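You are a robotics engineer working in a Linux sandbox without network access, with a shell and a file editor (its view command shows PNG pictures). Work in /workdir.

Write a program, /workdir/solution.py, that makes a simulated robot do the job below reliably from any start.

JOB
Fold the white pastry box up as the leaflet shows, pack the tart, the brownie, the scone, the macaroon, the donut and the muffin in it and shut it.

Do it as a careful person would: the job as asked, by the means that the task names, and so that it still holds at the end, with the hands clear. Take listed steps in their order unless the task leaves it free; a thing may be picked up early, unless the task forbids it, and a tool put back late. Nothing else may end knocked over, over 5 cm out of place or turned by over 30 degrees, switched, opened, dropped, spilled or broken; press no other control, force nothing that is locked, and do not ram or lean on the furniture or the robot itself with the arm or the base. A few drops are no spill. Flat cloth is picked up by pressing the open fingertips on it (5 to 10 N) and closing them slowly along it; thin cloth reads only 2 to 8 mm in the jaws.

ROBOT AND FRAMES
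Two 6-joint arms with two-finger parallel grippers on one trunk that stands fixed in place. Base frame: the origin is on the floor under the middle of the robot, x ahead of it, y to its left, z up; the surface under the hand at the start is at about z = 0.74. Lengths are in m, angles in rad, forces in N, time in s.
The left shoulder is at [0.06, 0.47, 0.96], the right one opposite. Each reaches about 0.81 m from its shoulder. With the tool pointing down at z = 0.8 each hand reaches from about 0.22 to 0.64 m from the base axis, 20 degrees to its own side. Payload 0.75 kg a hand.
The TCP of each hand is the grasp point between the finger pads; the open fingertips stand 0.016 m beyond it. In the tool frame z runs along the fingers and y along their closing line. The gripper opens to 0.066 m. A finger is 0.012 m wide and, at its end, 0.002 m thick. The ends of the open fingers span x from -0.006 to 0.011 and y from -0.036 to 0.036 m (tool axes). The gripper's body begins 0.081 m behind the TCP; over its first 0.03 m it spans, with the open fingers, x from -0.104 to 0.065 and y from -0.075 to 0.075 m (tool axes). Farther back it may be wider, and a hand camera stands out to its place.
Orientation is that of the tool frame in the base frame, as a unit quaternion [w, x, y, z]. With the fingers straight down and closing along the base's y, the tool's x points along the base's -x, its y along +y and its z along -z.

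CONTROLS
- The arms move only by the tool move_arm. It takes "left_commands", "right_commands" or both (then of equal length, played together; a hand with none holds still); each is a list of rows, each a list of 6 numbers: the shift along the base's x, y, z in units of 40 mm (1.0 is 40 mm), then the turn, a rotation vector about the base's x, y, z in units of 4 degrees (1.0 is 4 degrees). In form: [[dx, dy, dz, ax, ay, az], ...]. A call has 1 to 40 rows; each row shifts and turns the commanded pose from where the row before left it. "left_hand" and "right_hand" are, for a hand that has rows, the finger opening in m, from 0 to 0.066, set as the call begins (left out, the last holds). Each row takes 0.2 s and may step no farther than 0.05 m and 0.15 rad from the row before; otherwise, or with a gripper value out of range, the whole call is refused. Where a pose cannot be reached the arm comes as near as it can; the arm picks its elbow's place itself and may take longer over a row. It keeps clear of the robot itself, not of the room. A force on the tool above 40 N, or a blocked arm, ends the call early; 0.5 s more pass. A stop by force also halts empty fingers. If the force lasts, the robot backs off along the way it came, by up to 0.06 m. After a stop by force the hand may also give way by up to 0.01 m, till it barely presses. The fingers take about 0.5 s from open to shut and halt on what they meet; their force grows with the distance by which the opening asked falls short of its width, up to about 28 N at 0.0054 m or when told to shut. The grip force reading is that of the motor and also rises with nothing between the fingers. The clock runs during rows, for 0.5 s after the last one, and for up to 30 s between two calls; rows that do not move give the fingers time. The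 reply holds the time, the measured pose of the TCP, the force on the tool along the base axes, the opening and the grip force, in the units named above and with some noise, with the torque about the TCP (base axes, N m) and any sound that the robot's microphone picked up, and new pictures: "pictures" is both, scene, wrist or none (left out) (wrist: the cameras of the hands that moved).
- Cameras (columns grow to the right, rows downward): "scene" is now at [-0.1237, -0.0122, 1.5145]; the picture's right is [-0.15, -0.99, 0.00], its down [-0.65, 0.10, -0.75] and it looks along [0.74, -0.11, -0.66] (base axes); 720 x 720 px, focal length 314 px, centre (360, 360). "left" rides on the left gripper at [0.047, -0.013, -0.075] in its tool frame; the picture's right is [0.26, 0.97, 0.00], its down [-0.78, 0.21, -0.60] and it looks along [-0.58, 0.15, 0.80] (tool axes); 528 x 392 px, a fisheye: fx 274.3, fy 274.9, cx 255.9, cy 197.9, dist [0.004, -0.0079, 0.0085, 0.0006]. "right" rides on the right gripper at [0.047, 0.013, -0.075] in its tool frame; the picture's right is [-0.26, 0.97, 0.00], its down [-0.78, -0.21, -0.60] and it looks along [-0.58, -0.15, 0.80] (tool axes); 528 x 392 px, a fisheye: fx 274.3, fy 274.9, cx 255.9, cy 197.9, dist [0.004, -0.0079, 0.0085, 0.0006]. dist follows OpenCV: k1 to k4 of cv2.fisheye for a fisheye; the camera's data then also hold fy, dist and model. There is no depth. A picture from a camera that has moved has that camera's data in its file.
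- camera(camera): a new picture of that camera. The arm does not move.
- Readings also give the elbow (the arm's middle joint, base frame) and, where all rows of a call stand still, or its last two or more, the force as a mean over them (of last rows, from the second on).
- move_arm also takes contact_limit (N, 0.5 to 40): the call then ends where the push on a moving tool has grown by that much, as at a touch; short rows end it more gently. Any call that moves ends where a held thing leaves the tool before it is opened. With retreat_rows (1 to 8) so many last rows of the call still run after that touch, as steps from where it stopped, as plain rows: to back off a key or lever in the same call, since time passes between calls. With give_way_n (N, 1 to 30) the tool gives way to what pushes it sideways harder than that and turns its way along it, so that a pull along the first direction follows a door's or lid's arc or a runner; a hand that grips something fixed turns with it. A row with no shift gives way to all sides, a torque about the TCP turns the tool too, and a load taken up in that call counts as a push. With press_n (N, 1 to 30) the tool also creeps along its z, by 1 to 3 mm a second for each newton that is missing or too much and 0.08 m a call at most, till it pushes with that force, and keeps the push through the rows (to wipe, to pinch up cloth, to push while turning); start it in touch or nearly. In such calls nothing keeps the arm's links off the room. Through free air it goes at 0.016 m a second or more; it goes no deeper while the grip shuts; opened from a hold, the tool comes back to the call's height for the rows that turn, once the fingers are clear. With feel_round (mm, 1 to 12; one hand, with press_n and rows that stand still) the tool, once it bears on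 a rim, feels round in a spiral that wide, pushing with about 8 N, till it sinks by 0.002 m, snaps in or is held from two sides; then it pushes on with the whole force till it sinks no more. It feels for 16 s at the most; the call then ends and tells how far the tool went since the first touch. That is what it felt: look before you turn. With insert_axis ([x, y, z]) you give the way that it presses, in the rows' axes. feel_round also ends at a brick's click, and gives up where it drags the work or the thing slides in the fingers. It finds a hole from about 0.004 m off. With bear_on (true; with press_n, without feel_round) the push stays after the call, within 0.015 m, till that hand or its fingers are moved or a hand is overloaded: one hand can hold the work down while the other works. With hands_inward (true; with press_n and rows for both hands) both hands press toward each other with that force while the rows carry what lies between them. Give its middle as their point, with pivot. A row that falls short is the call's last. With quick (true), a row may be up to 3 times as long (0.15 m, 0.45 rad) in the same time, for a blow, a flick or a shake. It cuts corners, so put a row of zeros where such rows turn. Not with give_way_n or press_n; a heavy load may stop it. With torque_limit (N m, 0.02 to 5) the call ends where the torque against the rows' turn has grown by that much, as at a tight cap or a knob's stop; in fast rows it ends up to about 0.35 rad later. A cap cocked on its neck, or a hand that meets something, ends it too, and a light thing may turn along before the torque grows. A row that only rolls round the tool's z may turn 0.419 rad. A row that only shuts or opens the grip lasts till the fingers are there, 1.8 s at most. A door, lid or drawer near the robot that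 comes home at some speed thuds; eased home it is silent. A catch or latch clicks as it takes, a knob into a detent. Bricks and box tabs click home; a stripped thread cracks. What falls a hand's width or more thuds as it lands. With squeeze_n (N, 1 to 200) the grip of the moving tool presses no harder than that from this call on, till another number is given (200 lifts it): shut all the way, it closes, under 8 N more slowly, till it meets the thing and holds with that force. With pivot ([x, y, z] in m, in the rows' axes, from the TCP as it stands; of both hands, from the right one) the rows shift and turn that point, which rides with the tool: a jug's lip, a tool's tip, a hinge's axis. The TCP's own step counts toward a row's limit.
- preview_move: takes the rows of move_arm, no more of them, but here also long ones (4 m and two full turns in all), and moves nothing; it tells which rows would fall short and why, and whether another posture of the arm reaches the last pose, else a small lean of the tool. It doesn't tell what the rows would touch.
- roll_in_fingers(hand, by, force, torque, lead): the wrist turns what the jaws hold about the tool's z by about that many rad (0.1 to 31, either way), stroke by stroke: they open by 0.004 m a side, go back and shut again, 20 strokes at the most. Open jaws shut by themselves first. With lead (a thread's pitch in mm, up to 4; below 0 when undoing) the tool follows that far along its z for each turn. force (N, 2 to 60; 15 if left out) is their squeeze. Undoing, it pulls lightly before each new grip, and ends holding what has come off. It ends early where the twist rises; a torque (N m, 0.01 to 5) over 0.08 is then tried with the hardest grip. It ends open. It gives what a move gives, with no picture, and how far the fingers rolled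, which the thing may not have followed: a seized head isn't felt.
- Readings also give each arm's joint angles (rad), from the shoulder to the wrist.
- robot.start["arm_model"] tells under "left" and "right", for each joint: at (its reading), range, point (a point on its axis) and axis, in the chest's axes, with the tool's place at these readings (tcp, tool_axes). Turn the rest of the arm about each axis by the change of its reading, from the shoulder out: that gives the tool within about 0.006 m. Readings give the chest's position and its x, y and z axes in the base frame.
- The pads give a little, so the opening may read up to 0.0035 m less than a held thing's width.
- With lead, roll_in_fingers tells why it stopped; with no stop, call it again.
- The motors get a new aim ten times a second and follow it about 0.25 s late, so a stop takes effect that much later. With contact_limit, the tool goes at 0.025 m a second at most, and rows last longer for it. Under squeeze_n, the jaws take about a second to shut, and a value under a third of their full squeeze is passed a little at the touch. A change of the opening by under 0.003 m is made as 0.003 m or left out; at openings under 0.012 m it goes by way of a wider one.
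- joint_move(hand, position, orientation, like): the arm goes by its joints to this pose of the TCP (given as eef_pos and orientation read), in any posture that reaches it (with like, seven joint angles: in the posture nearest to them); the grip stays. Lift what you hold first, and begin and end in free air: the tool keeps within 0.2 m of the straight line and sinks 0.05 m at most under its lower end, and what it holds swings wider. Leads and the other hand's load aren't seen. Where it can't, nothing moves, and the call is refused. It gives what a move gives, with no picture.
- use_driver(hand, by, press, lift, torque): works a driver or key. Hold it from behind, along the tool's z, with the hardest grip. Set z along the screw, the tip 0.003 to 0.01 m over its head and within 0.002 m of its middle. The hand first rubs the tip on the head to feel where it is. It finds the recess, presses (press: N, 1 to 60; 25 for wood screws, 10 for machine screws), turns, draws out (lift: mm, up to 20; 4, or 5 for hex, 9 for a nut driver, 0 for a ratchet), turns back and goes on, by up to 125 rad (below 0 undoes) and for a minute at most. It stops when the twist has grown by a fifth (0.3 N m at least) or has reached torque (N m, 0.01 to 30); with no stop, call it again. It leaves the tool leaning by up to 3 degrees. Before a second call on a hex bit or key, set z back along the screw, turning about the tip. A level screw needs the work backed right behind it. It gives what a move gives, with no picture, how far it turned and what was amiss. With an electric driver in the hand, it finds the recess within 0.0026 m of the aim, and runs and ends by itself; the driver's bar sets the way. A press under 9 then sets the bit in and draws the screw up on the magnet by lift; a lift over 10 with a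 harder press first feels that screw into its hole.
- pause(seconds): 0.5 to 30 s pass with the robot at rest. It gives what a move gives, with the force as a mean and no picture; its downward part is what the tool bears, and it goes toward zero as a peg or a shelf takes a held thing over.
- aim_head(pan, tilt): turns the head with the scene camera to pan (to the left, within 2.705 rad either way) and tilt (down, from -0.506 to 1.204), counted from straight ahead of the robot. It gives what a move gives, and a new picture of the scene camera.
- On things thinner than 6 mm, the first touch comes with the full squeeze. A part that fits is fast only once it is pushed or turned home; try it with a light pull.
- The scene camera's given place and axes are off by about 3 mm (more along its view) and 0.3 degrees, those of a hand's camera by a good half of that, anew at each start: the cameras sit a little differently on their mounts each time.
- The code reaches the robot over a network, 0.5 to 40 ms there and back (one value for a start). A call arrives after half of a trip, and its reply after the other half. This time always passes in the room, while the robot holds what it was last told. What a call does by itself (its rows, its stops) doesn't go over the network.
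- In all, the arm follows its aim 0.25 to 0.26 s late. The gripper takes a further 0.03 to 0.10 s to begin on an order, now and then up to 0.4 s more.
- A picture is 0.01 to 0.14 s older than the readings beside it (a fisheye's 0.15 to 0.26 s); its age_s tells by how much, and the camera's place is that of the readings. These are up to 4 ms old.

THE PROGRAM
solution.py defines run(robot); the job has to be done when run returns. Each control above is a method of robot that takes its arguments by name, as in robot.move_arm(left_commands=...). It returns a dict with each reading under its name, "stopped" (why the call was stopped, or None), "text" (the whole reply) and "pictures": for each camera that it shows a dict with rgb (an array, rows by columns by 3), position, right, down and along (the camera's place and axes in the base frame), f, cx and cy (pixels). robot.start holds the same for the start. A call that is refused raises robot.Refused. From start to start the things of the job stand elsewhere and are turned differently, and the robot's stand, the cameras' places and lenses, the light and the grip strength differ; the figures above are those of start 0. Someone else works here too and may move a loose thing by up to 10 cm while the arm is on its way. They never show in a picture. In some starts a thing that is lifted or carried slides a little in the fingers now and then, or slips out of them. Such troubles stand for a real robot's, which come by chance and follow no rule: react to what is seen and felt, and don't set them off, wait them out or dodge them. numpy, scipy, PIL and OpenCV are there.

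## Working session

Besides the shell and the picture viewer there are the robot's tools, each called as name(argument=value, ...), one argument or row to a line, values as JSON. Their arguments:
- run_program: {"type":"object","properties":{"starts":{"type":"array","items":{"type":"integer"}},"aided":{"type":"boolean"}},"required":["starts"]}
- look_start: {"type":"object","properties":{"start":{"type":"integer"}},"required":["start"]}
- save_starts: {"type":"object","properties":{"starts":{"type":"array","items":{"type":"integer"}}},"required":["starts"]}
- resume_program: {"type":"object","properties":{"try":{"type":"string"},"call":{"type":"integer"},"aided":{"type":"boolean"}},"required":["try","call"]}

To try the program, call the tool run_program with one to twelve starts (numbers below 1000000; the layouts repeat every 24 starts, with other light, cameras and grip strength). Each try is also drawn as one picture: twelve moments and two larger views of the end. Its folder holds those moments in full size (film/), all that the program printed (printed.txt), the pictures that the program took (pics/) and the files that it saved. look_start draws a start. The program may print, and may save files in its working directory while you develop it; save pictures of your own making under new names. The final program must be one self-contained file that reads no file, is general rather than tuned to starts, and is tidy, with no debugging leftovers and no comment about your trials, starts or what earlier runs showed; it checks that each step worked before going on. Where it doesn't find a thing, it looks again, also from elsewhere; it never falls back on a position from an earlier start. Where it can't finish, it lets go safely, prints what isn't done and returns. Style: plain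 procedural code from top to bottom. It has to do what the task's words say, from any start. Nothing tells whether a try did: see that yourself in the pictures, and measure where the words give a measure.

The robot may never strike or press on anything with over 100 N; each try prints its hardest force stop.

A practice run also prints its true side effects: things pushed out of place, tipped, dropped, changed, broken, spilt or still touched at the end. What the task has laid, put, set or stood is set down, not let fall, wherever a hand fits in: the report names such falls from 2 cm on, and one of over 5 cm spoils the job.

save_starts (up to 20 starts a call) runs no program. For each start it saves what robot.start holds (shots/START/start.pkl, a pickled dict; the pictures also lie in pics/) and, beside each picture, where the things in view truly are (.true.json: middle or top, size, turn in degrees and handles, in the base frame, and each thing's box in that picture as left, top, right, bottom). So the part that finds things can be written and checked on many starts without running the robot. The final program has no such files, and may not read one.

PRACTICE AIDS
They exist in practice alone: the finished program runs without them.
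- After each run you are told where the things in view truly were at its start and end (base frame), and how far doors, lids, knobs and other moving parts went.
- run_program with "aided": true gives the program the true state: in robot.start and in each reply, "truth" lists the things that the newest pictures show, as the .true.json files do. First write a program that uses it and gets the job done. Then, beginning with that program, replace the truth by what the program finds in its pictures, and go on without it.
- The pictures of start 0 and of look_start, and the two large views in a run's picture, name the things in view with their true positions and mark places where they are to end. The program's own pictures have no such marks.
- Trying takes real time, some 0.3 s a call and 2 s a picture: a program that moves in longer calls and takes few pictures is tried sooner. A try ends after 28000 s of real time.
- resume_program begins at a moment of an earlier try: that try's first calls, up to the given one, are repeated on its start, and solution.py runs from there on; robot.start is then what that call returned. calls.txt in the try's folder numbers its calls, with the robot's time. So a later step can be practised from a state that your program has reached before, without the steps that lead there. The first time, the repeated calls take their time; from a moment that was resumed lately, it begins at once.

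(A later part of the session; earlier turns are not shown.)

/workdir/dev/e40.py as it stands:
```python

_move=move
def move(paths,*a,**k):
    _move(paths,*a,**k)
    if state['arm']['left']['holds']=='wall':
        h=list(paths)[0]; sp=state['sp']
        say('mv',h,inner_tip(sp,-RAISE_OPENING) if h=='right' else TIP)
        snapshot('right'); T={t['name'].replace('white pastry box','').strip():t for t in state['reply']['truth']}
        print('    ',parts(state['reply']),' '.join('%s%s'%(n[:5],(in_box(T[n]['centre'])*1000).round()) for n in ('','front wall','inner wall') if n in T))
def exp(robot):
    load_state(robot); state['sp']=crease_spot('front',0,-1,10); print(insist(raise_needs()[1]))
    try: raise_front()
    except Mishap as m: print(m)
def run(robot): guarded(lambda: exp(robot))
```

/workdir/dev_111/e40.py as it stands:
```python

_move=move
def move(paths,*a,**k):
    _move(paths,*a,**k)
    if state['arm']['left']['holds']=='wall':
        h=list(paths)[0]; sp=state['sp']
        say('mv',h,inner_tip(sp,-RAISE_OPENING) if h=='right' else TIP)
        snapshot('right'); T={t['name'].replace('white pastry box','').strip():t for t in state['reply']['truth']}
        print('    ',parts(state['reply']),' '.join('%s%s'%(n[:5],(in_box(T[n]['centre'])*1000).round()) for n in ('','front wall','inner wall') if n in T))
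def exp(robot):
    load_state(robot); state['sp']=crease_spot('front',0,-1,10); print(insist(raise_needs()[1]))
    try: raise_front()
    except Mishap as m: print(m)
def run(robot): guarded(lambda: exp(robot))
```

```bash
cd /workdir; cat dev/p4_move.py; cat dev/dbg.py; cat dev/e40.py; cat dev/state.py; cat st.sh mke.sh
```

```text
# ---------------------------------------------------------------- moving the arms
# The joints sag and stick. Each command is therefore led by the sag, and by the friction band
# in the direction of travel; both are trimmed from what free moves really did.

SAG = np.array([0.0, 0.0038, 0.0017, 0.0, 0.02, 0.0])
BAND_FIXED = np.array([0.0025, 0.004, 0.007, 0.0025, 0.0025, 0.0025])
BAND_PER_LOAD = np.array([0.0, 0.002, 0.0, 0.0, 0.0, 0.0])
STIFFNESS = np.array([150.0, 265.0, 230.0, 50.0, 130.0, 20.0])
TIP = np.array([0.004, 0.0, 0.016])
OPEN = 0.066


def start_arms(robot):
    state['robot'], state['reply'], state['arm'], state['clicks'] = robot, robot.start, {}, 0
    for hand in HANDS:
        state['arm'][hand] = {'q': read_joints(robot.start, hand), 'opening': OPEN, 'holds': None, 'trim': np.zeros((6, 2)),
                              'doubt': np.tile(np.diag([0.004 ** 2, 0.002 ** 2]), (6, 1, 1))}
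        state['arm'][hand]['doubt'][1, 1, 1] = 0.004 ** 2
        forget_aim(hand)


def forget_aim(hand):
    """After a stop the robot holds each arm where it is; the command is then known only roughly."""
    arm = state['arm'][hand]
    arm['aim'] = forward(hand, arm['q'] - 0.85 * SAG * gravity_torque(hand, arm['q']))
    arm['goal'], arm['push'], arm['exact'] = pose_now(hand), np.zeros(6), False
    arm['trim'][:, 0] = 0
    arm['doubt'][:, 0, 0] += 0.006 ** 2


def fix_aim(hand):
    """Give a hand in free air its present command anew, so that this is known exactly."""
    arm = state['arm'][hand]
    x, y, z, w = Rotation.from_matrix(arm['aim'][1]).as_quat()
    take_reply(state['robot'].joint_move(hand=hand, position=arm['aim'][0].tolist(), orientation=[w, x, y, z],
                                         like=list(state['reply'][hand + '_joint angles'])))
    arm['goal'], arm['exact'] = pose_now(hand), True
    arm['trim'][:, 0] = 0
    arm['doubt'][:, 0, :] = arm['doubt'][:, :, 0] = 0
    arm['doubt'][:, 0, 0] = 0.004 ** 2


def pose_now(hand):
    return true_pose(hand, state['arm'][hand]['q'])


def tip_now(hand, point=TIP):
    tcp, tool = pose_now(hand)
    return tcp + tool @ point


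def tool_axes(heading, toward=None, lean=0.0):
    """Fingers down with the camera facing `heading` (rad), then tipped by `lean` degrees toward a direction."""
    tool = about_z(heading) @ np.diag([-1.0, 1.0, -1.0])
    return tool if not lean else turn(np.cross(toward, UP), lean) @ tool


def tip_pose(place, tool, point=TIP):
    """The pose that puts a point of the tool at a place."""
    return np.asarray(place) - tool @ point, tool


def fill_in(start, poses, step, degrees):
    rows = []
    for tcp, tool in poses:
        swing = rotvec(tool @ start[1].T)
        tip0, tip1 = start[0] + start[1] @ TIP, tcp + tool @ TIP
        n = max(1, int(np.ceil(max(np.linalg.norm(tip1 - tip0) / step, np.degrees(np.linalg.norm(swing)) / degrees) - 1e-6)))
        for k in range(1, n + 1):
            rows.append(tip_pose(tip0 + (tip1 - tip0) * k / n, from_rotvec(swing * k / n) @ start[1]))
        start = (tcp, tool)
    return rows


def pressing(force, point=TIP, way=-UP):
    """A push of so many newtons along a direction, given at a point of the tool."""
    return np.r_[force * np.asarray(way, float), point]


def push_torque(hand, q, push):
    lever = forward(hand, q)[1] @ push[3:]
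    return jacobian(hand, q).T @ np.r_[push[:3], np.cross(lever, push[:3])]


def sag_and_band(hand, q, torque=0.0):
    load, trim = gravity_torque(hand, q), state['arm'][hand]['trim']
    band = BAND_FIXED + BAND_PER_LOAD * np.abs(load - torque) + trim[:, 1]
    return trim[:, 0] - SAG * load + torque / STIFFNESS, np.maximum(band, 0.001)


def plan_rows(hand, poses, push):
    """Rows that make the arm pass through the poses while its push changes to `push`;
    and for each row its joints, travel sides and aim."""
    arm = state['arm'][hand]
    q, aim = arm['q'], arm['aim']
    lead, band = sag_and_band(hand, q, push_torque(hand, q, arm['push']))
    side = np.clip((inverse(hand, *aim, q) - q - lead) / band, -1, 1)
    plan = []
    for k, (tcp, tool) in enumerate(poses):
        wanted = joints_for(hand, tcp, tool, q)
        side = np.clip(side + (wanted - q) / (0.004 if push[:3].any() else 0.0015), -1, 1)
        q = wanted
        share = min(1.0, (k + 1) / min(3, len(poses)))
        lead, band = sag_and_band(hand, q, share * push_torque(hand, q, push) + (1 - share) * push_torque(hand, q, arm['push']))
        target = forward(hand, q + lead + side * band)
        shift, swing = target[0] - aim[0], rotvec(target[1] @ aim[1].T)
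        scale = min(1.0, 0.048 / max(np.linalg.norm(shift), 1e-9), 0.145 / max(np.linalg.norm(swing), 1e-9))
        row = np.round(np.r_[shift / 0.04, np.degrees(swing) / 4] * scale, 3)
        aim = (aim[0] + row[:3] * 0.04, from_rotvec(np.radians(row[3:] * 4)) @ aim[1])
        plan.append((row.tolist(), q, side, aim))
    return plan


def learn_friction(hand, wanted, side):
    arm = state['arm'][hand]
    for j in np.flatnonzero(np.abs(side) > 0.9):
        h = np.array([1.0, side[j]])
        gain = arm['doubt'][j] @ h / (h @ arm['doubt'][j] @ h + 0.004 ** 2)
        arm['trim'][j] += gain * np.clip(wanted[j] - arm['q'][j], -0.03, 0.03)
        arm['doubt'][j] -= np.outer(gain, h @ arm['doubt'][j])


def take_reply(reply):
    state['reply'] = reply
    state['clicks'] += reply['text'].count('click')
    for hand in HANDS:
        if hand + '_eef_pos' in reply:
            state['arm'][hand]['q'] = read_joints(reply, hand)
    return reply


def move(paths, grip=None, push=None, step=0.022, degrees=5.0, touching=(), wait=0, look=False, **options):
    """Take the hands in `paths` through their poses. `push` holds what hands press with, `touching`
    names others that may bear on something."""
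    push = {hand: (push or {}).get(hand, np.zeros(6)) for hand in paths}
    poses = {hand: fill_in(state['arm'][hand]['goal'], path, step, degrees) for hand, path in paths.items()}
    count = max(len(p) for p in poses.values()) + wait + (1 if look else 0)
    poses = {hand: p + p[-1:] * (count - len(p)) for hand, p in poses.items()}
    plans = {hand: plan_rows(hand, p, push[hand]) for hand, p in poses.items()}
    for hand, opening in (grip or {}).items():
        options[hand + '_hand'] = state['arm'][hand]['opening'] = opening
    for first in range(0, count, 40):
        last = min(first + 40, count)
        rows = {hand + '_commands': [entry[0] for entry in plan[first:last]] for hand, plan in plans.items()}
        reply = take_reply(state['robot'].move_arm(pictures='wrist' if look and last == count else 'none', **rows, **options))
        for hand, plan in plans.items():
            arm = state['arm'][hand]
            arm['aim'], arm['goal'], arm['push'] = plan[last - 1][3], poses[hand][last - 1], push[hand]
            arm['doubt'][:, 0, 0] += 0.0007 ** 2 + 0.003 ** 2 * min(1.0, np.abs(plan[last - 1][1] - plan[first][1])[:3].sum())
        state['moved'] = reply
        if reply['stopped']:
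            take_stop(paths)
            rest = {hand: p[min(range(first, last), key=lambda k: distance_to(hand, p[k])):] for hand, p in poses.items()}
            return move(rest, None, push, step, degrees, touching, 0, look, **options)
        if 'out of reach' in reply['text']:
            touching = HANDS
            for hand in paths:
                state['arm'][hand]['exact'] = False
                if distance_to(hand, state['arm'][hand]['goal']) > 0.025:
                    forget_aim(hand)
                    state['wariness'] += 0.15
                    raise Mishap('a pose was out of reach')
    for hand, plan in plans.items():
        if hand not in touching and not push[hand][:3].any():
            learn_friction(hand, *plan[-1][1:3])


def distance_to(hand, pose):
    tcp, tool = pose_now(hand)
    return np.linalg.norm(tcp - pose[0]) + 0.05 * np.linalg.norm(tool - pose[1])


def take_stop(moved):
    """Card that leaves the jaws stops the robot and does no harm: a hand that held the box down presses again.
    Any other stop is a mishap."""
    before = {hand: dict(state['arm'][hand]) for hand in HANDS}
    for hand in HANDS:
        forget_aim(hand)
    if 'left the tool' not in state['reply']['stopped'] or any(before[hand]['holds'] == 'pastry' for hand in HANDS):
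        raise Mishap(state['reply']['stopped'])
    for hand in HANDS:
        if hand not in moved and before[hand]['push'][:3].any():
            bear_down(hand, before[hand]['goal'], before[hand]['push'])


def bear_down(hand, pose, push):
    """Press and stay; the push is eased where its reading comes near the robot's limit."""
    for share in (0.7, 1.0):
        move({hand: [pose]}, push={hand: np.r_[share * push[:3], push[3:]]}, step=0.003, wait=1)
        if np.linalg.norm(state['reply'][hand + '_ft_force']) + 0.3 * np.linalg.norm(push[:3]) > 34:
            break


def shift_aim(hand, shifts, **options):
    """Plain rows: the command shifts by these vectors, with nothing added for sag or friction."""
    rows = [np.round(np.r_[np.asarray(shift) / 0.04, 0, 0, 0], 3).tolist() for shift in shifts]
    arm = state['arm'][hand]
    reply = take_reply(state['robot'].move_arm(**{hand + '_commands': rows}, **options))
    arm['aim'], arm['goal'] = (arm['aim'][0] + np.sum(rows, 0)[:3] * 0.04, arm['aim'][1]), pose_now(hand)
    arm['opening'] = options.get(hand + '_hand', arm['opening'])
    if reply['stopped']:
        take_stop([hand])


def set_jaws(hand, opening, squeeze=200, rows=3):
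    shift_aim(hand, np.zeros((rows, 3)), squeeze_n=squeeze, **{hand + '_hand': opening})


def jaws(hand):
    return state['reply'][hand + '_grip_width'], state['reply'][hand + '_finger_force']


def is_pressing(hand):
    return bool(state['arm'][hand]['push'][:3].any())


def snapshot(camera):
    reply = dict(state['reply'], **state['robot'].camera(camera=camera))
    return make_view(take_reply(reply), camera)


def hand_view(hand):
    """The picture that came with the last move."""
    return make_view(state['moved'], hand)


def box_point(x, y, z=0.0):
    """A place given in the box frame, z from the table."""
    box = state['x'][BOX]
    return about_z(box[2]) @ [x, y, z] + [box[0], box[1], TABLE]


def box_way(x, y, z=0.0):
    return about_z(state['x'][BOX[2]]) @ np.array([x, y, z], float)


def in_box(place):
    box = state['x'][BOX]
    return (np.asarray(place) - [box[0], box[1], TABLE]) @ about_z(box[2])


def box_heading(degrees):
    return state['x'][BOX[2]] + np.radians(degrees)




import pickle, time, base64, traceback
np.set_printoptions(linewidth=200, precision=1, suppress=True)
LOG = []
TRUE_NAMES={'left side':'side-','right side':'side+','left front ear':'front ear-','right front ear':'front ear+','left back ear':'back ear-','right back ear':'back ear+','front wall':'front','wall top':'top','inner wall':'inner','back wall':'back','lid':'lid','left lid wing':'wing-','right lid wing':'wing+','lid flap':'flap'}
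SHORT={'side-':'s-','side+':'s+','front ear-':'fe-','front ear+':'fe+','back ear-':'be-','back ear+':'be+','front':'F','top':'T','inner':'I','back':'B','lid':'L','wing-':'w-','wing+':'w+','flap':'fl','floor':'P'}
MIDS={'floor':(0,0),'front':(0,-0.1305),'top':(0,-0.159),'inner':(0,-0.187),'back':(0,0.1305),'lid':(0,0.2575),'flap':(0,0.3805)}
for _s,_t in ((1,'+'),(-1,'-')): MIDS.update({'side'+_t:(_s*0.127,0),'front ear'+_t:(_s*0.127,-0.1315),'back ear'+_t:(_s*0.127,0.131),'wing'+_t:(_s*0.119,0.2575)})
PASTRY_NAMES=('tart','brownie','scone','macaroon','donut','muffin')
def true_angles(r):
    out={}
    for t in r.get('truth',[]):
        n=TRUE_NAMES.get(t['name'].replace('white pastry box','').strip())
        if n and 'now' in t: out[n]=t['now']
    return out
def parts(r):
    return ' '.join('%s%.0f'%(SHORT[n]+'=',a) for n,a in true_angles(r).items() if abs(a)>1.5)
def truth_pose(r):
    seen={}; A=state['x'][CREASES].copy(); b=None
    for t in r.get('truth',[]):
        k=t['name'].replace('white pastry box','').strip(); n='floor' if k=='' else TRUE_NAMES.get(k)
        if n: seen[n]=t['centre']
        if n=='floor': b=np.r_[t['centre'][:2],np.radians(t['yaw'])]
        if n and n!='floor': A[HINGES.index(n)]=np.radians(t['now'])
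    if b is None: return None,A
    def res(p):
        fr=panel_frames(p,A)
        return np.r_[np.concatenate([(fr[n][0]@[*MIDS[n],0]+fr[n][1]-c)[:2] for n,c in seen.items()]),(p[2]-b[2])*0.1]
    return least_squares(res,b,loss='soft_l1',f_scale=0.001).x,A
def status():
    r=state['reply']; b,A=truth_pose(r); x=state['x'][BOX]
    s='box(%.0f,%.0f,%.1f)'%(x[0]*1000,x[1]*1000,np.degrees(x[2]))
    if b is not None: s+=' err(%.1f,%.1f,%.1f)'%((x[0]-b[0])*1000,(x[1]-b[1])*1000,np.degrees(x[2]-b[2]))
    off=['%s:%.0f/%.0f'%(SHORT[n],crease_angle(n),a) for n,a in true_angles(r).items() if abs(crease_angle(n)-a)>6]
    return s+(' OFF '+' '.join(off) if off else '')
def true_pastries(r):
    return {t['name']:t for t in r.get('truth',[]) if t['name'] in PASTRY_NAMES}
class Spy:
    def __init__(s,robot): s.r=robot; s.start=robot.start; s.Refused=robot.Refused
    def __getattr__(s,name):
        f=getattr(s.r,name)
        def g(**k):
            state['calls']+=1
            r=f(**k)
            if r.get('pictures'):
                LOG.append((state['calls'],state.get('tag',''),dict(r,pictures={c:{a:b for a,b in p.items() if a!='rgb'} for c,p in r['pictures'].items()}),state['x'].copy(),state['cov'].copy()))
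            extra=[l for l in r['text'].split('\n') if l and not l.startswith(('left_','right_','chest','head','time','left joints','right joints','stops so far','taken'))]
            if extra: print('  !!',state['calls'],[e[:130] for e in extra])
            return r
        return g
def say(tag,hand,point=TIP):
    a=state['arm'][hand]; p,R=pose_now(hand); g=a['goal']; r=state['reply']
    print(state['calls'],tag,hand[0],'tip',in_box(p+R@point)*1000,'err',(p+R@point-g[0]-g[1]@point)@about_z(state['x'][BOX[2]])*1000,np.degrees(rotvec(R@g[1].T)),'F',np.array(r[hand+'_ft_force']).round(),'w%.1f/%.0f'%(r[hand+'_grip_width']*1000,r[hand+'_finger_force']),parts(r) if r.get('pictures') else '')
def peek(tag=''):
    snapshot('scene'); print(state['calls'],'peek',tag,parts(state['reply']),status())
def save_state(key=None):
    s={k:v for k,v in state.items() if k not in('robot','reply','moved')}; s['key']=key
    pickle.dump(s,open('state_%d.pkl'%state['calls'],'wb'))
def traced(name,show):
    f=globals()[name]
    def g(*a,**k):
        r=f(*a,**k); text=show(r,*a,**k)
        if text: print('   ',state['calls'],name,text)
        return r
    globals()[name]=g
def share_of(view):
    return '%d/%d'%(view['met'].sum(),view['wanted'].sum())
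traced('look_over',lambda v,*a:share_of(v)+' '+status())
traced('look_close',lambda r,h:h+' '+status()+' s%.1f/%.1f'%(crease_angle('side+'),crease_angle('side-')))
traced('judge',lambda r,h,c:'%d %s %s %s'%(r,[int(s) for s in state['scores']],status(),parts(state['reply'])))
< truncated lines 317-380 >
...AAAAAAAAAAAAAAAAAAAAAAAAAAAAAAAAAAAAAAAAAAAAAAAAAAAAAAAAAAAAAAAAAAAAAAAAAAAAAAAAAAAAAAAAAAAAAAAAAAAAAAAAAAAAAAAAAAAAAAAAAAAAAAAAAAAAAAAAAAAAAAAAAAAAAAAAAAAAAAAAAAAAAAAAAAAAAAAAAAAAAAAAAAAAAAAAAAAAAAAAAAAAAAAAAAAAAAAAAAAAAAAAAAAAAAAAAAAAAAAAAAAAAAAAAAAAAAAAAAAAAAAAAAAAAAAAAAAAAAAAAAAAAAAAAAAAAAAAAAAAAAAAAAAAAAAAAAAAAAAAAAAAAAAAAAAAAAAAAAAAAAAAAAAAAAAAAAAAAAAAAAAAAAAAAAAAAAAAAAAAAAAAAAAAAAAAAAAAAAAAAAAAAAAAAAAAAAAAAAAAAAAAAAAAAAAAAAAAAAAAAAAAAAAAAAAAAAAAAAAAAAAAAAAAAAAAAAAAAAAAAAAAAAAAAAAAAAAAAAAAAAAAAAAAAAAAAAAAAAAAAAAAAAAAAAAAAAAAAAAAAAAAAAAAAAAAje21oPfG0D4AAAAAAAAAAAAAAAAAAAAAAAAAAAAAAAAAAAAAAAAAAAAAAAAAAAAAAAAAAAAAAAAAAAAAAAAAAAAAAAAAAAAAAAAAAAAAAAAAAAAAAAAAAAAAAAAAAAAAAAAAAAAAAAAAAAAAAAAAAAAAAAAAAAAAAAAAAAAAAAAAAAAAAAAAAAAAAAAAAAAAAAAAAAAAAAAAAAAAAAAAAAAAAAAAAAAAAAAAAAAAAAAAAAAAAAAAAAAAAAAAAAAAAAAAAAAAAAAAAAAAAAAAAAAAAAAAAAAAAAAAAAAAAAAAAAAAAAAAAAAAAAAAAAAAAAAAAAAAAAAAAAAAAAAAAAAAAAAAAAAAAAAAAAAAAAAAAAAAAAAAAAAAAAAAAAAAAAAAAAAAAAAAAAAAAAAAAAAAAAAAAAAAAAAAAAAAAAAAAAAAAAAAAAAAAAAAAAAAAAAAAAAAAAAAAAAAAAAAAAAAAAAAAAAAAAAAAAAAAAAAAAAAAAAAAAAAAAAAAAAAAAAAAAAAAAAAAAAAAAAAAAAAAAAAAAAAAAAAAAAAAAAAAAAAAAAAAAAAAAAAAAAAAAAAAAAAAAAAAAAAAAAAAAAAAAAAAAAAAAAAAAAAAAAAAAAAAAAAAI3ttaD3xtA+AAAAAAAAAAAAAAAAAAAAAAAAAAAAAAAAAAAAAAAAAAAAAAAAAAAAAAAAAAAAAAAAAAAAAAAAAAAAAAAAAAAAAAAAAAAAAAAAAAAAAAAAAAAAAAAAAAAAAAAAAAAAAAAAAAAAAAAAAAAAAAAAAAAAAAAAAAAAAAAAAAAAAAAAAAAAAAAAAAAAAAAAAAAAAAAAAAAAAAAAAAAAAAAAAAAAAAAAAAAAAAAAAAAAAAAAAAAAAAAAAAAAAAAAAAAAAAAAAAAAAAAAAAAAAAAAAAAAAAAAAAAAAAAAAAAAAAAAAAAAAAAAAAAAAAAAAAAAAAAAAAAAAAAAAAAAAAAAAAAAAAAAAAAAAAAAAAAAAAAAAAAAAAAAAAAAAAAAAAAAAAAAAAAAAAAAAAAAAAAAAAAAAAAAAAAAAAAAAAAAAAAAAAAAAAAAAAAAAAAAAAAAAAAAAAAAAAAAAAAAAAAAAAAAAAAAAAAAAAAAAAAAAAAAAAAAAAAAAAAAAAAAAAAAAAAAAAAAAAAAAAAAAAAAAAAAAAAAAAAAAAAAAAAAAAAAAAAAAAAAAAAAAAAAAAAAAAAAAAAAAAAAAAAAAAAAAAAAAAAAAAAAAAAAAAAAAAAAAACN7bWg98bQPgAAAAAAAAAAAAAAAAAAAAAAAAAAAAAAAAAAAAAAAAAAAAAAAAAAAAAAAAAAAAAAAAAAAAAAAAAAAAAAAAAAAAAAAAAAAAAAAAAAAAAAAAAAAAAAAAAAAAAAAAAAAAAAAAAAAAAAAAAAAAAAAAAAAAAAAAAAAAAAAAAAAAAAAAAAAAAAAAAAAAAAAAAAAAAAAAAAAAAAAAAAAAAAAAAAAAAAAAAAAAAAAAAAAAAAAAAAAAAAAAAAAAAAAAAAAAAAAAAAAAAAAAAAAAAAA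AAAAAAAAAAAAAAAAAAAAAAAAAAAAAAAAAAAAAAAAAAAAAAAAAAAAAAAAAAAAAAAAAAAAAAAAAAAAAAAAAAAAAAAAAAAAAAAAAAAAAAAAAAAAAAAAAAAAAAAAAAAAAAAAAAAAAAAAAAAAAAAAAAAAAAAAAAAAAAAAAAAAAAAAAAAAAAAAAAAAAAAAAAAAAAAAAAAAAAAAAAAAAAAAAAAAAAAAAAAAAAAAAAAAAAAAAAAAAAAAAAAAAAAAAAAAAAAAAAAAAAAAAAAAAAAAAAAAAAAAAAAAAAAAAAAAAAAAAAAAAAAAAAAAAAAAAAAAAAAAAAAAAAAAAAAAAAAAAAAAAAAAAAAje21oPfG0D4AAAAAAAAAAAAAAAAAAAAAAAAAAAAAAAAAAAAAAAAAAAAAAAAAAAAAAAAAAAAAAAAAAAAAAAAAAAAAAAAAAAAAAAAAAAAAAAAAAAAAAAAAAAAAAAAAAAAAAAAAAAAAAAAAAAAAAAAAAAAAAAAAAAAAAAAAAAAAAAAAAAAAAAAAAAAAAAAAAAAAAAAAAAAAAAAAAAAAAAAAAAAAAAAAAAAAAAAAAAAAAAAAAAAAAAAAAAAAAAAAAAAAAAAAAAAAAAAAAAAAAAAAAAAAAAAAAAAAAAAAAAAAAAAAAAAAAAAAAAAAAAAAAAAAAAAAAAAAAAAAAAAAAAAAAAAAAAAAAAAAAAAAAAAAAAAAAAAAAAAAAAAAAAAAAAAAAAAAAAAAAAAAAAAAAAAAAAAAAAAAAAAAAAAAAAAAAAAAAAAAAAAAAAAAAAAAAAAAAAAAAAAAAAAAAAAAAAAAAAAAAAAAAAAAAAAAAAAAAAAAAAAAAAAAAAAAAAAAAAAAAAAAAAAAAAAAAAAAAAAAAAAAAAAAAAAAAAAAAAAAAAAAAAAAAAAAAAAAAAAAAAAAAAAAAAAAAAAAAAAAAAAAAAAAAAAAAAAAAAAAAAAAAAAAAAAAAAAAAI3ttaD3xtA+AAAAAAAAAAAAAAAAAAAAAAAAAAAAAAAAAAAAAAAAAAAAAAAAAAAAAAAAAAAAAAAAAAAAAAAAAAAAAAAAAAAAAAAAAAAAAAAAzvRHMrQ8tz7+EL/+xozRvgHSbBocudA+VKEVZyRRvr6Hg3VABGnQPgbSxawLEL4+2zm5tRSuwz4AHshLk026PpwjbFkeN6W+G4OurSOdkj7xAZ3ZydyQPsROPqQ+IYs+5coPhuI7lT4Gbr+tknefPjdTgXBO9NA+A/+xnyxAoT4YOvxgKaWkvo0NnWsmYZS+26zf3u9jlD4b8H3ko7DOPh2bfWRkEow+gjMbhakAf743L6Zu4SeFvt9INS/cbo++4fg9Qb6PbD4DIMNVc5dnvqBaHdmQIHK+6JZHw+A7VT56aQT5Py2Nvjpi6sx2ssK+S958Rwkyrr7A3BrfYezNPuHHbyhLprU+33h42gNawz6BiXWHh3fdvhaOiFJVWNY+LJ7f9Ar1177gG+K524wDPrVY3Gx8fyE+MlPnBYH7n77SAA/IK/ySPhunvz25ubQ+QFgmhxSkLr4AAAAAAAAAAAAAAAAAAAAAAAAAAAAAAAAAAAAAAAAAAAAAAAAAAAAAAAAAAAAAAACYyEYPP11qP1rSOyEed0W/RbVgfS8XQ78AAAAAAAAAAAAAAAAAAAAAAAAAAAAAAAAAAAAAAAAAAAAAAAAAAAAAAAAAAAAAAABPxpdyyUpkPnWT+5UnlZO+2iQ7d0KOoz6uZ+jis4OcPk5YFM1UP4c+YE55spWwwj78YplaCj2KvjLhb9EGPpe+tAG3+ptDgr6RH1z+V41Yvm82gd50uJs+5Vnnj34Sc771X5sRH3SGPnY/6Bfozk6++MhQIaUqtj5DEOporvqlPmoX0KeTdqq+UXSlRSsflr7sGeaQVpmWPukzkYmLkNA+6wytB011kD5+KHQF3DeCvhylVjXvMYa+pOK+RupXjr7hc1orYQ9oPmkJS9YLUme+bik/IiVic7751JvlID9RPgrgvX646b0+s1F03zyFy74ldS0DMX6lPppiwwt3cdM+CYGKL7sexD62uzXOefR7Ph1/cgr4XcO+CVo2Xrmm4D6lhmRCJkT+vinr8C3XTwg+OFZ6PaamML4D4kMODWeAPr+eGIKOisA+YmiDi380ij5vISIfZ947vgAAAAAAAAAAAAAAAAAAAAAAAAAAAAAAAAAAAAAAAAAAAAAAAAAAAAAAAAAAAAAAAFrSOyEed0W/BtGpMbwOXj/w8QDaKD0hPwAAAAAAAAAAAAAAAAAAAAAAAAAAAAAAAAAAAAAAAAAAAAAAAAAAAAAAAAAAAAAAANQTxnHtd5c+QjRmp/kkwz4j9gqs0bbIvpwEvRpcPIg+bdtLFb41rL6VlHZDop7HvrngXTsAA6W+tiKZ+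jeehr61NUtN4pqEPn7W30EEjoO+8OBIrviCq743bNEHx1xxvrTtdBdMZZK+WJDXEBMHhb62ImHXYnzIvj0u/JHAA6a+4Wd8fy/Spj7bVuk2YQqhPqZTUQ3Jz5i+CmyhmHpd2b5ddpOt9WaVvjnrCY1ULo0+3BKbjuYfkj5qPr96rNmbPsCRFSJJcFi+f0o+fbUxdD7tZOVFvAF9Pg+9WdK3/GK+t2kcIop/wL7K0BRWZlTZPvGsKWHXco8+QoV8WKKw4L6n4dsTjX/IvkCRarK4yLe+Tnk0McbGwb4QsQMTVeCwPnvdqY+Xqqe+kBSFfxiaKT5OlJF3gSsqvj5cj0kcioe+imj3cfWIpj7YxQMidHOiPgatnfA0PDe+AAAAAAAAAAAAAAAAAAAAAAAAAAAAAAAAAAAAAAAAAAAAAAAAAAAAAAAAAAAAAAAAPrVgfS8XQ7/u8QDaKD0hP7e47onMjXE/AAAAAAAAAAAAAAAAAAAAAAAAAAAAAAAAAAAAAAAAAAAAAAAAAAAAAAAAAAAAAAAAAAAAAAAAAAAAAAAAAAAAAAAAAAAAAAAAAAAAAAAAAAAAAAAAAAAAAAAAAAAAAAAAAAAAAAAAAAAAAAAAAAAAAAAAAAAAAAAAAAAAAAAAAAAAAAAAAAAAAAAAAAAAAAAAAAAAAAAAAAAAAAAAAAAAAAAAAAAAAAAAAAAAAAAAAAAAAAAAAAAAAAAAAAAAAAAAAAAAAAAAAAAAAAAAAAAAAAAAAAAAAAAAAAAAAAAAAAAAAAAAAAAAAAAAAAAAAAAAAAAAAAAAAAAAAAAAAAAAAAAAAAAAAAAAAAAAAAAAAAAAAAAAAAAAAAAAAAAAAAAAAAAAAAAAAAAAAAAAAAAAAAAAAAAAAAAAAAAAAAAAAAAAAAAAAAAAAAAAAAAAAAAAAAAAAAAAAAAAAAAAAAAAAAAAAAAAAAAAAAAAAAAAAAAAAAAAAAAAAAAAAAAAAAAAAAAAAAAAAAAAAAAAAAAAAAAAAAAAAAAAAAAAAAAAAAAAAAAAAAAAAAAAAAAAAAAAAAAAAAAAAAAAAAAAAAAAAAAAAAAAAAAAAAAAAAAAAACN7bWg98bQPgAAAAAAAAAAAAAAAAAAAAAAAAAAAAAAAAAAAAAAAAAAAAAAAAAAAAAAAAAAAAAAAAAAAAAAAAAAAAAAAAAAAAAAAAAAAAAAAAAAAAAAAAAAAAAAAAAAAAAAAAAAAAAAAAAAAAAAAAAAAAAAAAAAAAAAAAAAAAAAAAAAAAAAAAAAAAAAAAAAAAAAAAAAAAAAAAAAAAAAAAAAAAAAAAAAAAAAAAAAAAAAAAAAAAAAAAAAAAAAAAAAAAAAAAAAAAAAAAAAAAAAAAAAAAAAAAAAAAAAAAAAAAAAAAAAAAAAAAAAAAAAAAAAAAAAAAAAAAAAAAAAAAAAAAAAAAAAAAAAAAAAAAAAAAAAAAAAAAAAAAAAAAAAAAAAAAAAAAAAAAAAAAAAAAAAAAAAAAAAAAAAAAAAAAAAAAAAAAAAAAAAAAAAAAAAAAAAAAAAAAAAAAAAAAAAAAAAAAAAAAAAAAAAAAAAAAAAAAAAAAAAAAAAAAAAAAAAAAAAAAAAAAAAAAAAAAAAAAAAAAAAAAAAAAAAAAAAAAAAAAAAAAAAAAAAAAAAAAAAAAAAAAAAAAAAAAAAAAAAAAAAAAAAAAAAAAAAAAAAAAAAAAAAAAAAAAAAAAAAje21oPfG0D4AAAAAAAAAAAAAAAAAAAAAAAAAAAAAAAAAAAAAAAAAAAAAAAAAAAAAAAAAAAAAAAAAAAAAAAAAAAAAAAAAAAAAAAAAAAAAAAAAAAAAAAAAAAAAAAAAAAAAAAAAAAAAAAAAAAAAAAAAAAAAAAAAAAAAAAAAAAAAAAAAAAAAAAAAAAAAAAAAAAAAAAAAAAAAAAAAAAAAAAAAAAAAAAAAAAAAAAAAAAAAAAAAAAAAAAAAAAAAAAAAAAAAAAAAAAAAAAAAAAAAAAAAAAAAAAAAAAAAAAAAAAAAAAAAAAAAAAAAAAAAAAAAAAAAAAAAAAAAAAAAAAAAAAAAAAAAAAAAAAAAAAAAAAAAAAAAAAAAAAAAAAAAAAAAAAAAAAAAAAAAAAAAAAAAAAAAAAAAAAAAAAAAAAAAAAAAAAAAAAAAAAAAAAAAAAAAAAAAAAAAAAAAAAAAAAAAAAAAAAAAAAAAAAAAAAAAAAAAAAAAAAAAAAAAAAAAAAAAAAAAAAAAAAAAAAAAAAAAAAAAAAAAAAAAAAAAAAAAAAAAAAAAAAAAAAAAAAAAAAAAAAAAAAAAAAAAAAAAAAAAAAAAAAAAAAAAAAAAAAAAAAAAAAAAAAAAAAAAAI3ttaD3xtA+AAAAAAAAAAAAAAAAAAAAAAAAAAAAAAAAAAAAA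AAAAAAAAAAAAAAAAAAAAAAAAAAAAAAAAAAAAAAAAAAAAAAAAAAAAAAAAAAAAAAAAAAAAAAAAAAAAAAAAAAAAAAAAAAAAAAAAAAAAAAAAAAAAAAAAAAAAAAAAAAAAAAAAAAAAAAAAAAAAAAAAAAAAAAAAAAAAAAAAAAAAAAAAAAAAAAAAAAAAAAAAAAAAAAAAAAAAAAAAAAAAAAAAAAAAAAAAAAAAAAAAAAAAAAAAAAAAAAAAAAAAAAAAAAAAAAAAAAAAAAAAAAAAAAAAAAAAAAAAAAAAAAAAAAAAAAAAAAAAAAAAAAAAAAAAAAAAAAAAAAAAAAAAAAAAAAAAAAAAAAAAAAAAAAAAAAAAAAAAAAAAAAAAAAAAAAAAAAAAAAAAAAAAAAAAAAAAAAAAAAAAAAAAAAAAAAAAAAAAAAAAAAAAAAAAAAAAAAAAAAAAAAAAAAAAAAAAAAAAAAAAAAAAAAAAAAAAAAAAAAAAAAAAAAAAAAAAAAAAAAAAAAAAAAAAAAAAAAAAAAAAAAAAAAAAAAAAAAAAAAAAAAAAAAAAAAAAAAAAAAAAAAAAAAAAAAAAAAAAACN7bWg98bQPgAAAAAAAAAAAAAAAAAAAAAAAAAAAAAAAAAAAAAAAAAAAAAAAAAAAAAAAAAAAAAAAAAAAAAAAAAAAAAAAAAAAAAAAAAAAAAAAAAAAAAAAAAAAAAAAAAAAAAAAAAAAAAAAAAAAAAAAAAAAAAAAAAAAAAAAAAAAAAAAAAAAAAAAAAAAAAAAAAAAAAAAAAAAAAAAAAAAAAAAAAAAAAAAAAAAAAAAAAAAAAAAAAAAAAAAAAAAAAAAAAAAAAAAAAAAAAAAAAAAAAAAAAAAAAAAAAAAAAAAAAAAAAAAAAAAAAAAAAAAAAAAAAAAAAAAAAAAAAAAAAAAAAAAAAAAAAAAAAAAAAAAAAAAAAAAAAAAAAAAAAAAAAAAAAAAAAAAAAAAAAAAAAAAAAAAAAAAAAAAAAAAAAAAAAAAAAAAAAAAAAAAAAAAAAAAAAAAAAAAAAAAAAAAAAAAAAAAAAAAAAAAAAAAAAAAAAAAAAAAAAAAAAAAAAAAAAAAAAAAAAAAAAAAAAAAAAAAAAAAAAAAAAAAAAAAAAAAAAAAAAAAAAAAAAAAAAAAAAAAAAAAAAAAAAAAAAAAAAAAAAAAAAAAAAAAAAAAAAAAAAAAAAAAAAAAAAAAAAAje21oPfG0D4AAAAAAAAAAAAAAAAAAAAAAAAAAAAAAAAAAAAAAAAAAAAAAAAAAAAAAAAAAAAAAAAAAAAAAAAAAAAAAAAAAAAAAAAAAAAAAAAAAAAAAAAAAAAAAAAAAAAAAAAAAAAAAAAAAAAAAAAAAAAAAAAAAAAAAAAAAAAAAAAAAAAAAAAAAAAAAAAAAAAAAAAAAAAAAAAAAAAAAAAAAAAAAAAAAAAAAAAAAAAAAAAAAAAAAAAAAAAAAAAAAAAAAAAAAAAAAAAAAAAAAAAAAAAAAAAAAAAAAAAAAAAAAAAAAAAAAAAAAAAAAAAAAAAAAAAAAAAAAAAAAAAAAAAAAAAAAAAAAAAAAAAAAAAAAAAAAAAAAAAAAAAAAAAAAAAAAAAAAAAAAAAAAAAAAAAAAAAAAAAAAAAAAAAAAAAAAAAAAAAAAAAAAAAAAAAAAAAAAAAAAAAAAAAAAAAAAAAAAAAAAAAAAAAAAAAAAAAAAAAAAAAAAAAAAAAAAAAAAAAAAAAAAAAAAAAAAAAAAAAAAAAAAAAAAAAAAAAAAAAAAAAAAAAAAAAAAAAAAAAAAAAAAAAAAAAAAAAAAAAAAAAAAAAAAAAAAAAAAAAAAAAAAAAAAAAAAAAAAI3ttaD3xtA+lHSUYowDYXJtlH2UKIwEbGVmdJR9lCiMAXGUaARoB0sAhZRoCYeUUpQoSwFLBoWUaBGJQzCrNUSDR57mv+BfCejaW8A/aJVhL+HfAUDY/lHbmw6fv7E5K7JlVeg/m9AUcIEk8D+UdJRijAdvcGVuaW5nlEc/nrhR64UeuIwFaG9sZHOUTowEdHJpbZRoBGgHSwCFlGgJh5RSlChLAUsGSwKGlGgRiUNgjITk+csrXD87G/2XNk1SPyArvfCunDw/oIGEyhf0cj9mHa9IDn4wv6cTc801FA6/KNW9qPJNM78XpwzmlYc8v/vEMCPFqW4/CfCkz7K8Wz9i0gF+y3xMP5RVB8mRJmQ/lHSUYowFZG91YnSUaARoB0sAhZRoCYeUUpQoSwFLBksCSwKHlGgRiUPA+GntAFWi4j4COC9phCypPgI4L2mELKk+Z34sUstsrz5c2oFNfYXhPrCKQ+7YOZM+sIpD7tg5kz5GJcNCW4yzPjGbWTP7p+E+U3rHLRuVmD5VesctG5WYPjglqyHQtrA+ENOEaw/F5z7yx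sLXvY2tPvLGwte9ja0+Z6y3Ty8ysz7SRgI2GXvhPrzobEdfhI2+xOhsR1+Ejb4KXxSTJM2vPjslgQWThuI+AwFo2AGhqz4DAWjYAaGrPlKntkRDtbQ+lHSUYowDYWltlGgEaAdLAIWUaAmHlFKUKEsBSwOFlGgRiUMYl3eihJ8k0z8/MR1hBYrQP/BHW6/2O+s/lHSUYmgEaAdLAIWUaAmHlFKUKEsBSwNLA4aUaBGJQ0gwVgHhyue+P+9d5vnUwO8/9Rjn/v++nD/7+FeLUbnvPyefw43Ter6/aunQMWQSrL9P5+La4ySqvz7nNVFTo6E/CcSixHHw77+UdJRihpSMBGdvYWyUaARoB0sAhZRoCYeUUpQoSwFLA4WUaBGJQxjiJVRlcrbSP9ur2+Pa+9A/jZduEoPA6j+UdJRiaARoB0sAhZRoCYeUUpQoSwFLA0sDhpRoEYlDSOZt9GNY/rw/9F+clkrL7z9uNqIXgr6PPPRfnJZKy+8/4W30Y1j+vL9yBrfXWCpyvJgw2Q5ldmY8kQUuZ7g3kLz////////vv5R0lGKGlIwEcHVzaJRoBGgHSwCFlGgJh5RSlChLAUsGhZRoEYlDMAAAAAAAAAAAAAAAAAAAAAAAAAAAAAAAAAAAAAAAAAAAAAAAAAAAAAAAAAAAAAAAAJR0lGKMBWV4YWN0lIh1jAVyaWdodJR9lChoIWgEaAdLAIWUaAmHlFKUKEsBSwaFlGgRiUMwjz3xdwiqxD9AIzelVtffv10Zbu+VKQFAgxXPhC+Rsz+fA4r0D5/3P35wo1QC7cc/lHSUYmgoRz+w5WBBiTdMaClOaCpoBGgHSwCFlGgJh5RSlChLAUsGSwKGlGgRiUNgXN+E1S3KaL8R1ML8Qb1AvxAcGtjCbjk/1opICTO3cD+zdmLrBk93P89YtYCRWlI/VD9AvF1Wfz83omILpmg4P4SkI0wubjS/e3qaL6X8Vj9TdXH5lVt+vxdKGslwz1w/lHSUYmgxaARoB0sAhZRoCYeUUpQoSwFLBksCSwKHlGgRiUPA2QT9TBBi4T60RydqoUWSPrRHJ2qhRZI+1tPUBzqNtj7LOKckOSbiPtJHMXLsibU+0kcxcuyJtT7LSGEob/68PnuFufakgeI+kw1+vpFoqr6TDX6+kWiqvrbK6CMfurY+bLsQj26q4T7Au27yKEWwPsC7bvIoRbA+J//DKc1ztz6+6u4sPL7hPsUrzcR9CLG+xSvNxH0Isb6nik5P6MC2PvZ0ax9/t+E+Tnc1oPTosL5PdzWg9OiwvmzrfXdczbY+lHSUYmg4aARoB0sAhZRoCYeUUpQoSwFLA4WUaBGJQxijI+O2JQ7RP8vOWwuzBNu/pNuk7R+J8D+UdJRiaARoB0sAhZRoCYeUUpQoSwFLA0sDhpRoEYlDSJNCR9Y5+e+/FoqGsUbSoD9Ci+fQGIeYP0xGoECAw6E/hKbkmifg7z/nJHvxWbq0P2MPDqdXtZW/c2t7H23stD/BgUupvuLvv5R0lGKGlGhGaARoB0sAhZRoCYeUUpQoSwFLA4WUaBGJQxhI4XoUrkfRP4XrUbgehdu/exSuR+F68D+UdJRiaARoB0sAhZRoCYeUUpQoSwFLA0sDhpRoEYlDSAAAAAAAAPC/zvY4woIidbwAvJlIOXw2PMr2OMKCInU8AAAAAAAA8D8AAvJZQcIFPAC7mUg5fDY8AATyWUHCBbwAAAAAAADwv5R0lGKGlGhUaARoB0sAhZRoCYeUUpQoSwFLBoWUaBGJQzAAAAAAAAAAAAAAAAAAAAAAAAAAAAAAAAAAAAAAAAAAAAAAAAAAAAAAAAAAAAAAAACUdJRiaFuIdXWMBmNsaWNrc5RLAIwFY2FsbHOUS2eMBW1vdW50lH2UKGgfaARoB0sAhZRoCYeUUpQoSwFLA4WUaBGJQxg02oSfHl6oP+vJm/HVV4y/xTVcS/77sr+UdJRiaARoB0sAhZRoCYeUUpQoSwFLA0sDhpRoEYlDSMCts/yBWNA/xJCdi4Lw7j8AOHbQ0nNGv5Z7ucio1Oi/sPllfD0wyj91cwxE2Bjjv1JmuPRodeK/Dn4RYoeVwz9jF6zVi63pP5R0lGKGlGhcaARoB0sAhZRoCYeUUpQoSwFLA4WUaBGJQxjIeviaWv6oP6TI3yD52I0/eYPf63BIs7+UdJRiaARoB0sAhZRoCYeUUpQoSwFLA0sDhpRoEYlDSCWynzqBeNC/sSaOOerr7j9AN4zbk3gsvyM+knzj0ui/vIQrGSN2yr/I29oPUBPjvyNigEiqb+K/IsBo56WZw7+EiVS4nrHpP5R0lGKGlHWMB3NwcmluZ3mUfZQojAVzaWRlLZSIjApmcm9udCBlYXItlIiMCWJhY2sgZWFyLZSIdYwFZ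WRnZXOUXZQoaARoB0sAhZRoCYeUUpQoSwFLAoWUaBGJQxAHXBQzJqaRPAAAAAAAAPA/lHSUYmgCjAZzY2FsYXKUk5RoEUMI6tluNBgf3L+UhpRSlIaUaARoB0sAhZRoCYeUUpQoSwFLAoWUaBGJQxDNyZklsP/vPyFMlcQ334E/lHSUYmi8aBFDCLyaCgqUCdA/lIaUUpSGlGWMB2xlYWZsZXSUfZQojAJhdJRoBGgHSwCFlGgJh5RSlChLAUsChZRoEYlDELD8qcOea+U/IqfkNgvMxj+UdJRijAZmYWNpbmeUaARoB0sAhZRoCYeUUpQoSwFLAoWUaBGJQxAlunmfqQzvvx255PJL986/lHSUYowEaGFsZpRovGgRQwikOtj2lQHLP5SGlFKUdYwFbG9vc2WUXZQofZQoaM1oBGgHSwCFlGgJh5RSlChLAUsDhZRoEYlDGMlLN4lBYNU/+wNWDi2yvb8pXI/C9SjoP5R0lGKMBHR1cm6UaLxoEUMIAAAAAAAA+H+UhpRSlIwFc2NvcmWUaLxoDowCZjSUiYiHlFKUKEsDaBJOTk5K/////0r/////SwB0lGJDBB5XbD+UhpRSlHV9lChozWgEaAdLAIWUaAmHlFKUKEsBSwOFlGgRiUMYp3A9Ctej2D9aO99PjZfOvylcj8L1KOg/lHSUYmjoaLxoEUMIAAAAAAAA6D+UhpRSlGjsaLxo70ME8GpmP5SGlFKUdX2UKGjNaARoB0sAhZRoCYeUUpQoSwFLA4WUaBGJQxiSwvUoXI/iP8ZNYhBYOcS/KVyPwvUo6D+UdJRiaOhovGgRQwgAAAAAAAD4f5SGlFKUaOxovGjvQwQLjF0/lIaUUpR1fZQoaM1oBGgHSwCFlGgJh5RSlChLAUsDhZRoEYlDGHHn+6nx0t0/rkkMAiuHxr8pXI/C9SjoP5R0lGJo6Gi8aBFDCAAAAAAAAPh/lIaUUpRo7Gi8aO9DBLb8XD+UhpRSlHV9lChozWgEaAdLAIWUaAmHlFKUKEsBSwOFlGgRiUMYmEOLbOf74T+fcD0K16PQvylcj8L1KOg/lHSUYmjoaLxoEUMIAAAAAAAA+H+UhpRSlGjsaLxo70MEHD1BP5SGlFKUdX2UKGjNaARoB0sAhZRoCYeUUpQoSwFLA4WUaBGJQxi/dJMYBFbWP1mPwvUoXNe/KVyPwvUo6D+UdJRiaOhovGgRQwgAAAAAAAD4f5SGlFKUaOxovGjvQwSraB8/lIaUUpR1ZYwGcGFja2VklF2UjAN0YWeUjB5mb2xkaW5nIHVwIHRoZSBvdGhlciBzaWRlIHdhbGyUjAVlbXB0eZRdlIwId2FyaW5lc3OURwAAAAAAAAAAjA10cnVlIHBhc3RyaWVzlH2UKIwEdGFydJR9lCiMBG5hbWWUjAR0YXJ0lIwGY2VudHJllF2UKEc/1XCj1wo9cUe/vXCj1wo9cUc/6AgxJul41WWMBHNpemWUXZQoRz+pmZmZmZmaRz+pFocrAgxKRz+VgQYk3S8bZYwDeWF3lEfAKAAAAAAAAIwEdGlsdJRLAIwKZm9vdF90b3BfepRdlChHP+euFHrhR65HP+haHKwIMSdldYwHYnJvd25pZZR9lChqQAEAAIwHYnJvd25pZZRqQgEAAF2UKEc/2PXCj1wo9ke/ztkWhysCDEc/6AgxJul41WVqRAEAAF2UKEc/p41P3ztkWkc/pocrAgxJukc/locrAgxJumVqRgEAAEdAYYAAAAAAAGpHAQAASwBqSAEAAF2UKEc/564UeuFHrkc/6FocrAgxJ2V1jAVzY29uZZR9lChqQAEAAIwFc2NvbmWUakIBAABdlChHP95WBBiTdLxHv8an752yLQ5HP+gYk3S8an9lakQBAABdlChHP6kWhysCDEpHP6iTdLxqfvpHP5ul41P3ztllakYBAABHQF0AAAAAAABqRwEAAEsAakgBAABdlChHP+euFHrhR65HP+iLQ5WBBiVldYwIbWFjYXJvb26UfZQoakABAACMCG1hY2Fyb29ulGpCAQAAXZQoRz/W+dsi0OVgR7/XrhR64UeuRz/oIMSbpeNUZWpEAQAAXZQoRz+lgQYk3S8bRz+k/fO2RaHLRz+crAgxJul5ZWpGAQAAR8BYwAAAAAAAakcBAABLAGpIAQAAXZQoRz/nrhR64UeuRz/ok3S8an76ZXWMBWRvbnV0lH2UKGpAAQAAjAVkb251dJRqQgEAAF2UKEc/4sCDEm6XjUe/xLxqfvnbI0c/6AAAAAAAAGVqRAEAAF2UKEc/q6XjU/fO2Uc/qhysCDEm6Uc/lHrhR64Ue2VqRgEAAEdAYEAAAAAAAGpHAQAASwBqSAEAAF2UKEc/564UeuFHrkc/6FHrhR64UmV1jAZtd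WZmaW6UfZQoakABAACMBm11ZmZpbpRqQgEAAF2UKEc/4j1wo9cKPUe/0JN0vGp++kc/6Cj1wo9cKWVqRAEAAF2UKEc/qJN0vGp++kc/p41P3ztkWkc/nrhR64UeuGVqRgEAAEfAVUAAAAAAAGpHAQAASwBqSAEAAF2UKEc/564UeuFHrkc/6KPXCj1wpGV1dYwFZmlyc3SUaLCMB2hlbGQgYXSUSwBHv8dLxqfvnbKGlIwFdG91Y2iUXZQoaLxoEUMI66PPZkWw5z+UhpRSlGi8aBFDCFS5xOmxoec/lIaUUpRljAZzY29yZXOUXZQoaLxoDowCaTiUiYiHlFKUKEsDaBJOTk5K/////0r/////SwB0lGJDCFIBAAAAAAAAlIaUUpRovGp3AQAAQwjaAAAAAAAAAJSGlFKUaLxqdwEAAEMIwAAAAAAAAACUhpRSlGi8ancBAABDCIgAAAAAAAAAlIaUUpRljANrZXmUajgBAACMBXNpZGUrlIWUhpR1Lg=='
#!/bin/bash
# st.sh run_dir call -> dev/state.py
python - "$1" "$2" <<'P'
import sys,base64,glob
f=sorted(glob.glob(f'/workdir/runs/{sys.argv[1]}*/state_{sys.argv[2]}.pkl'),key=len)[0]
open('/workdir/dev/state.py','w').write('BLOB=%r\n'%base64.b64encode(open(f,'rb').read()).decode())
print(f)
P
#!/bin/bash
./mk.sh $(cd dev; ls p[0-9]_*.py) dbg.py state.py "$@"
```

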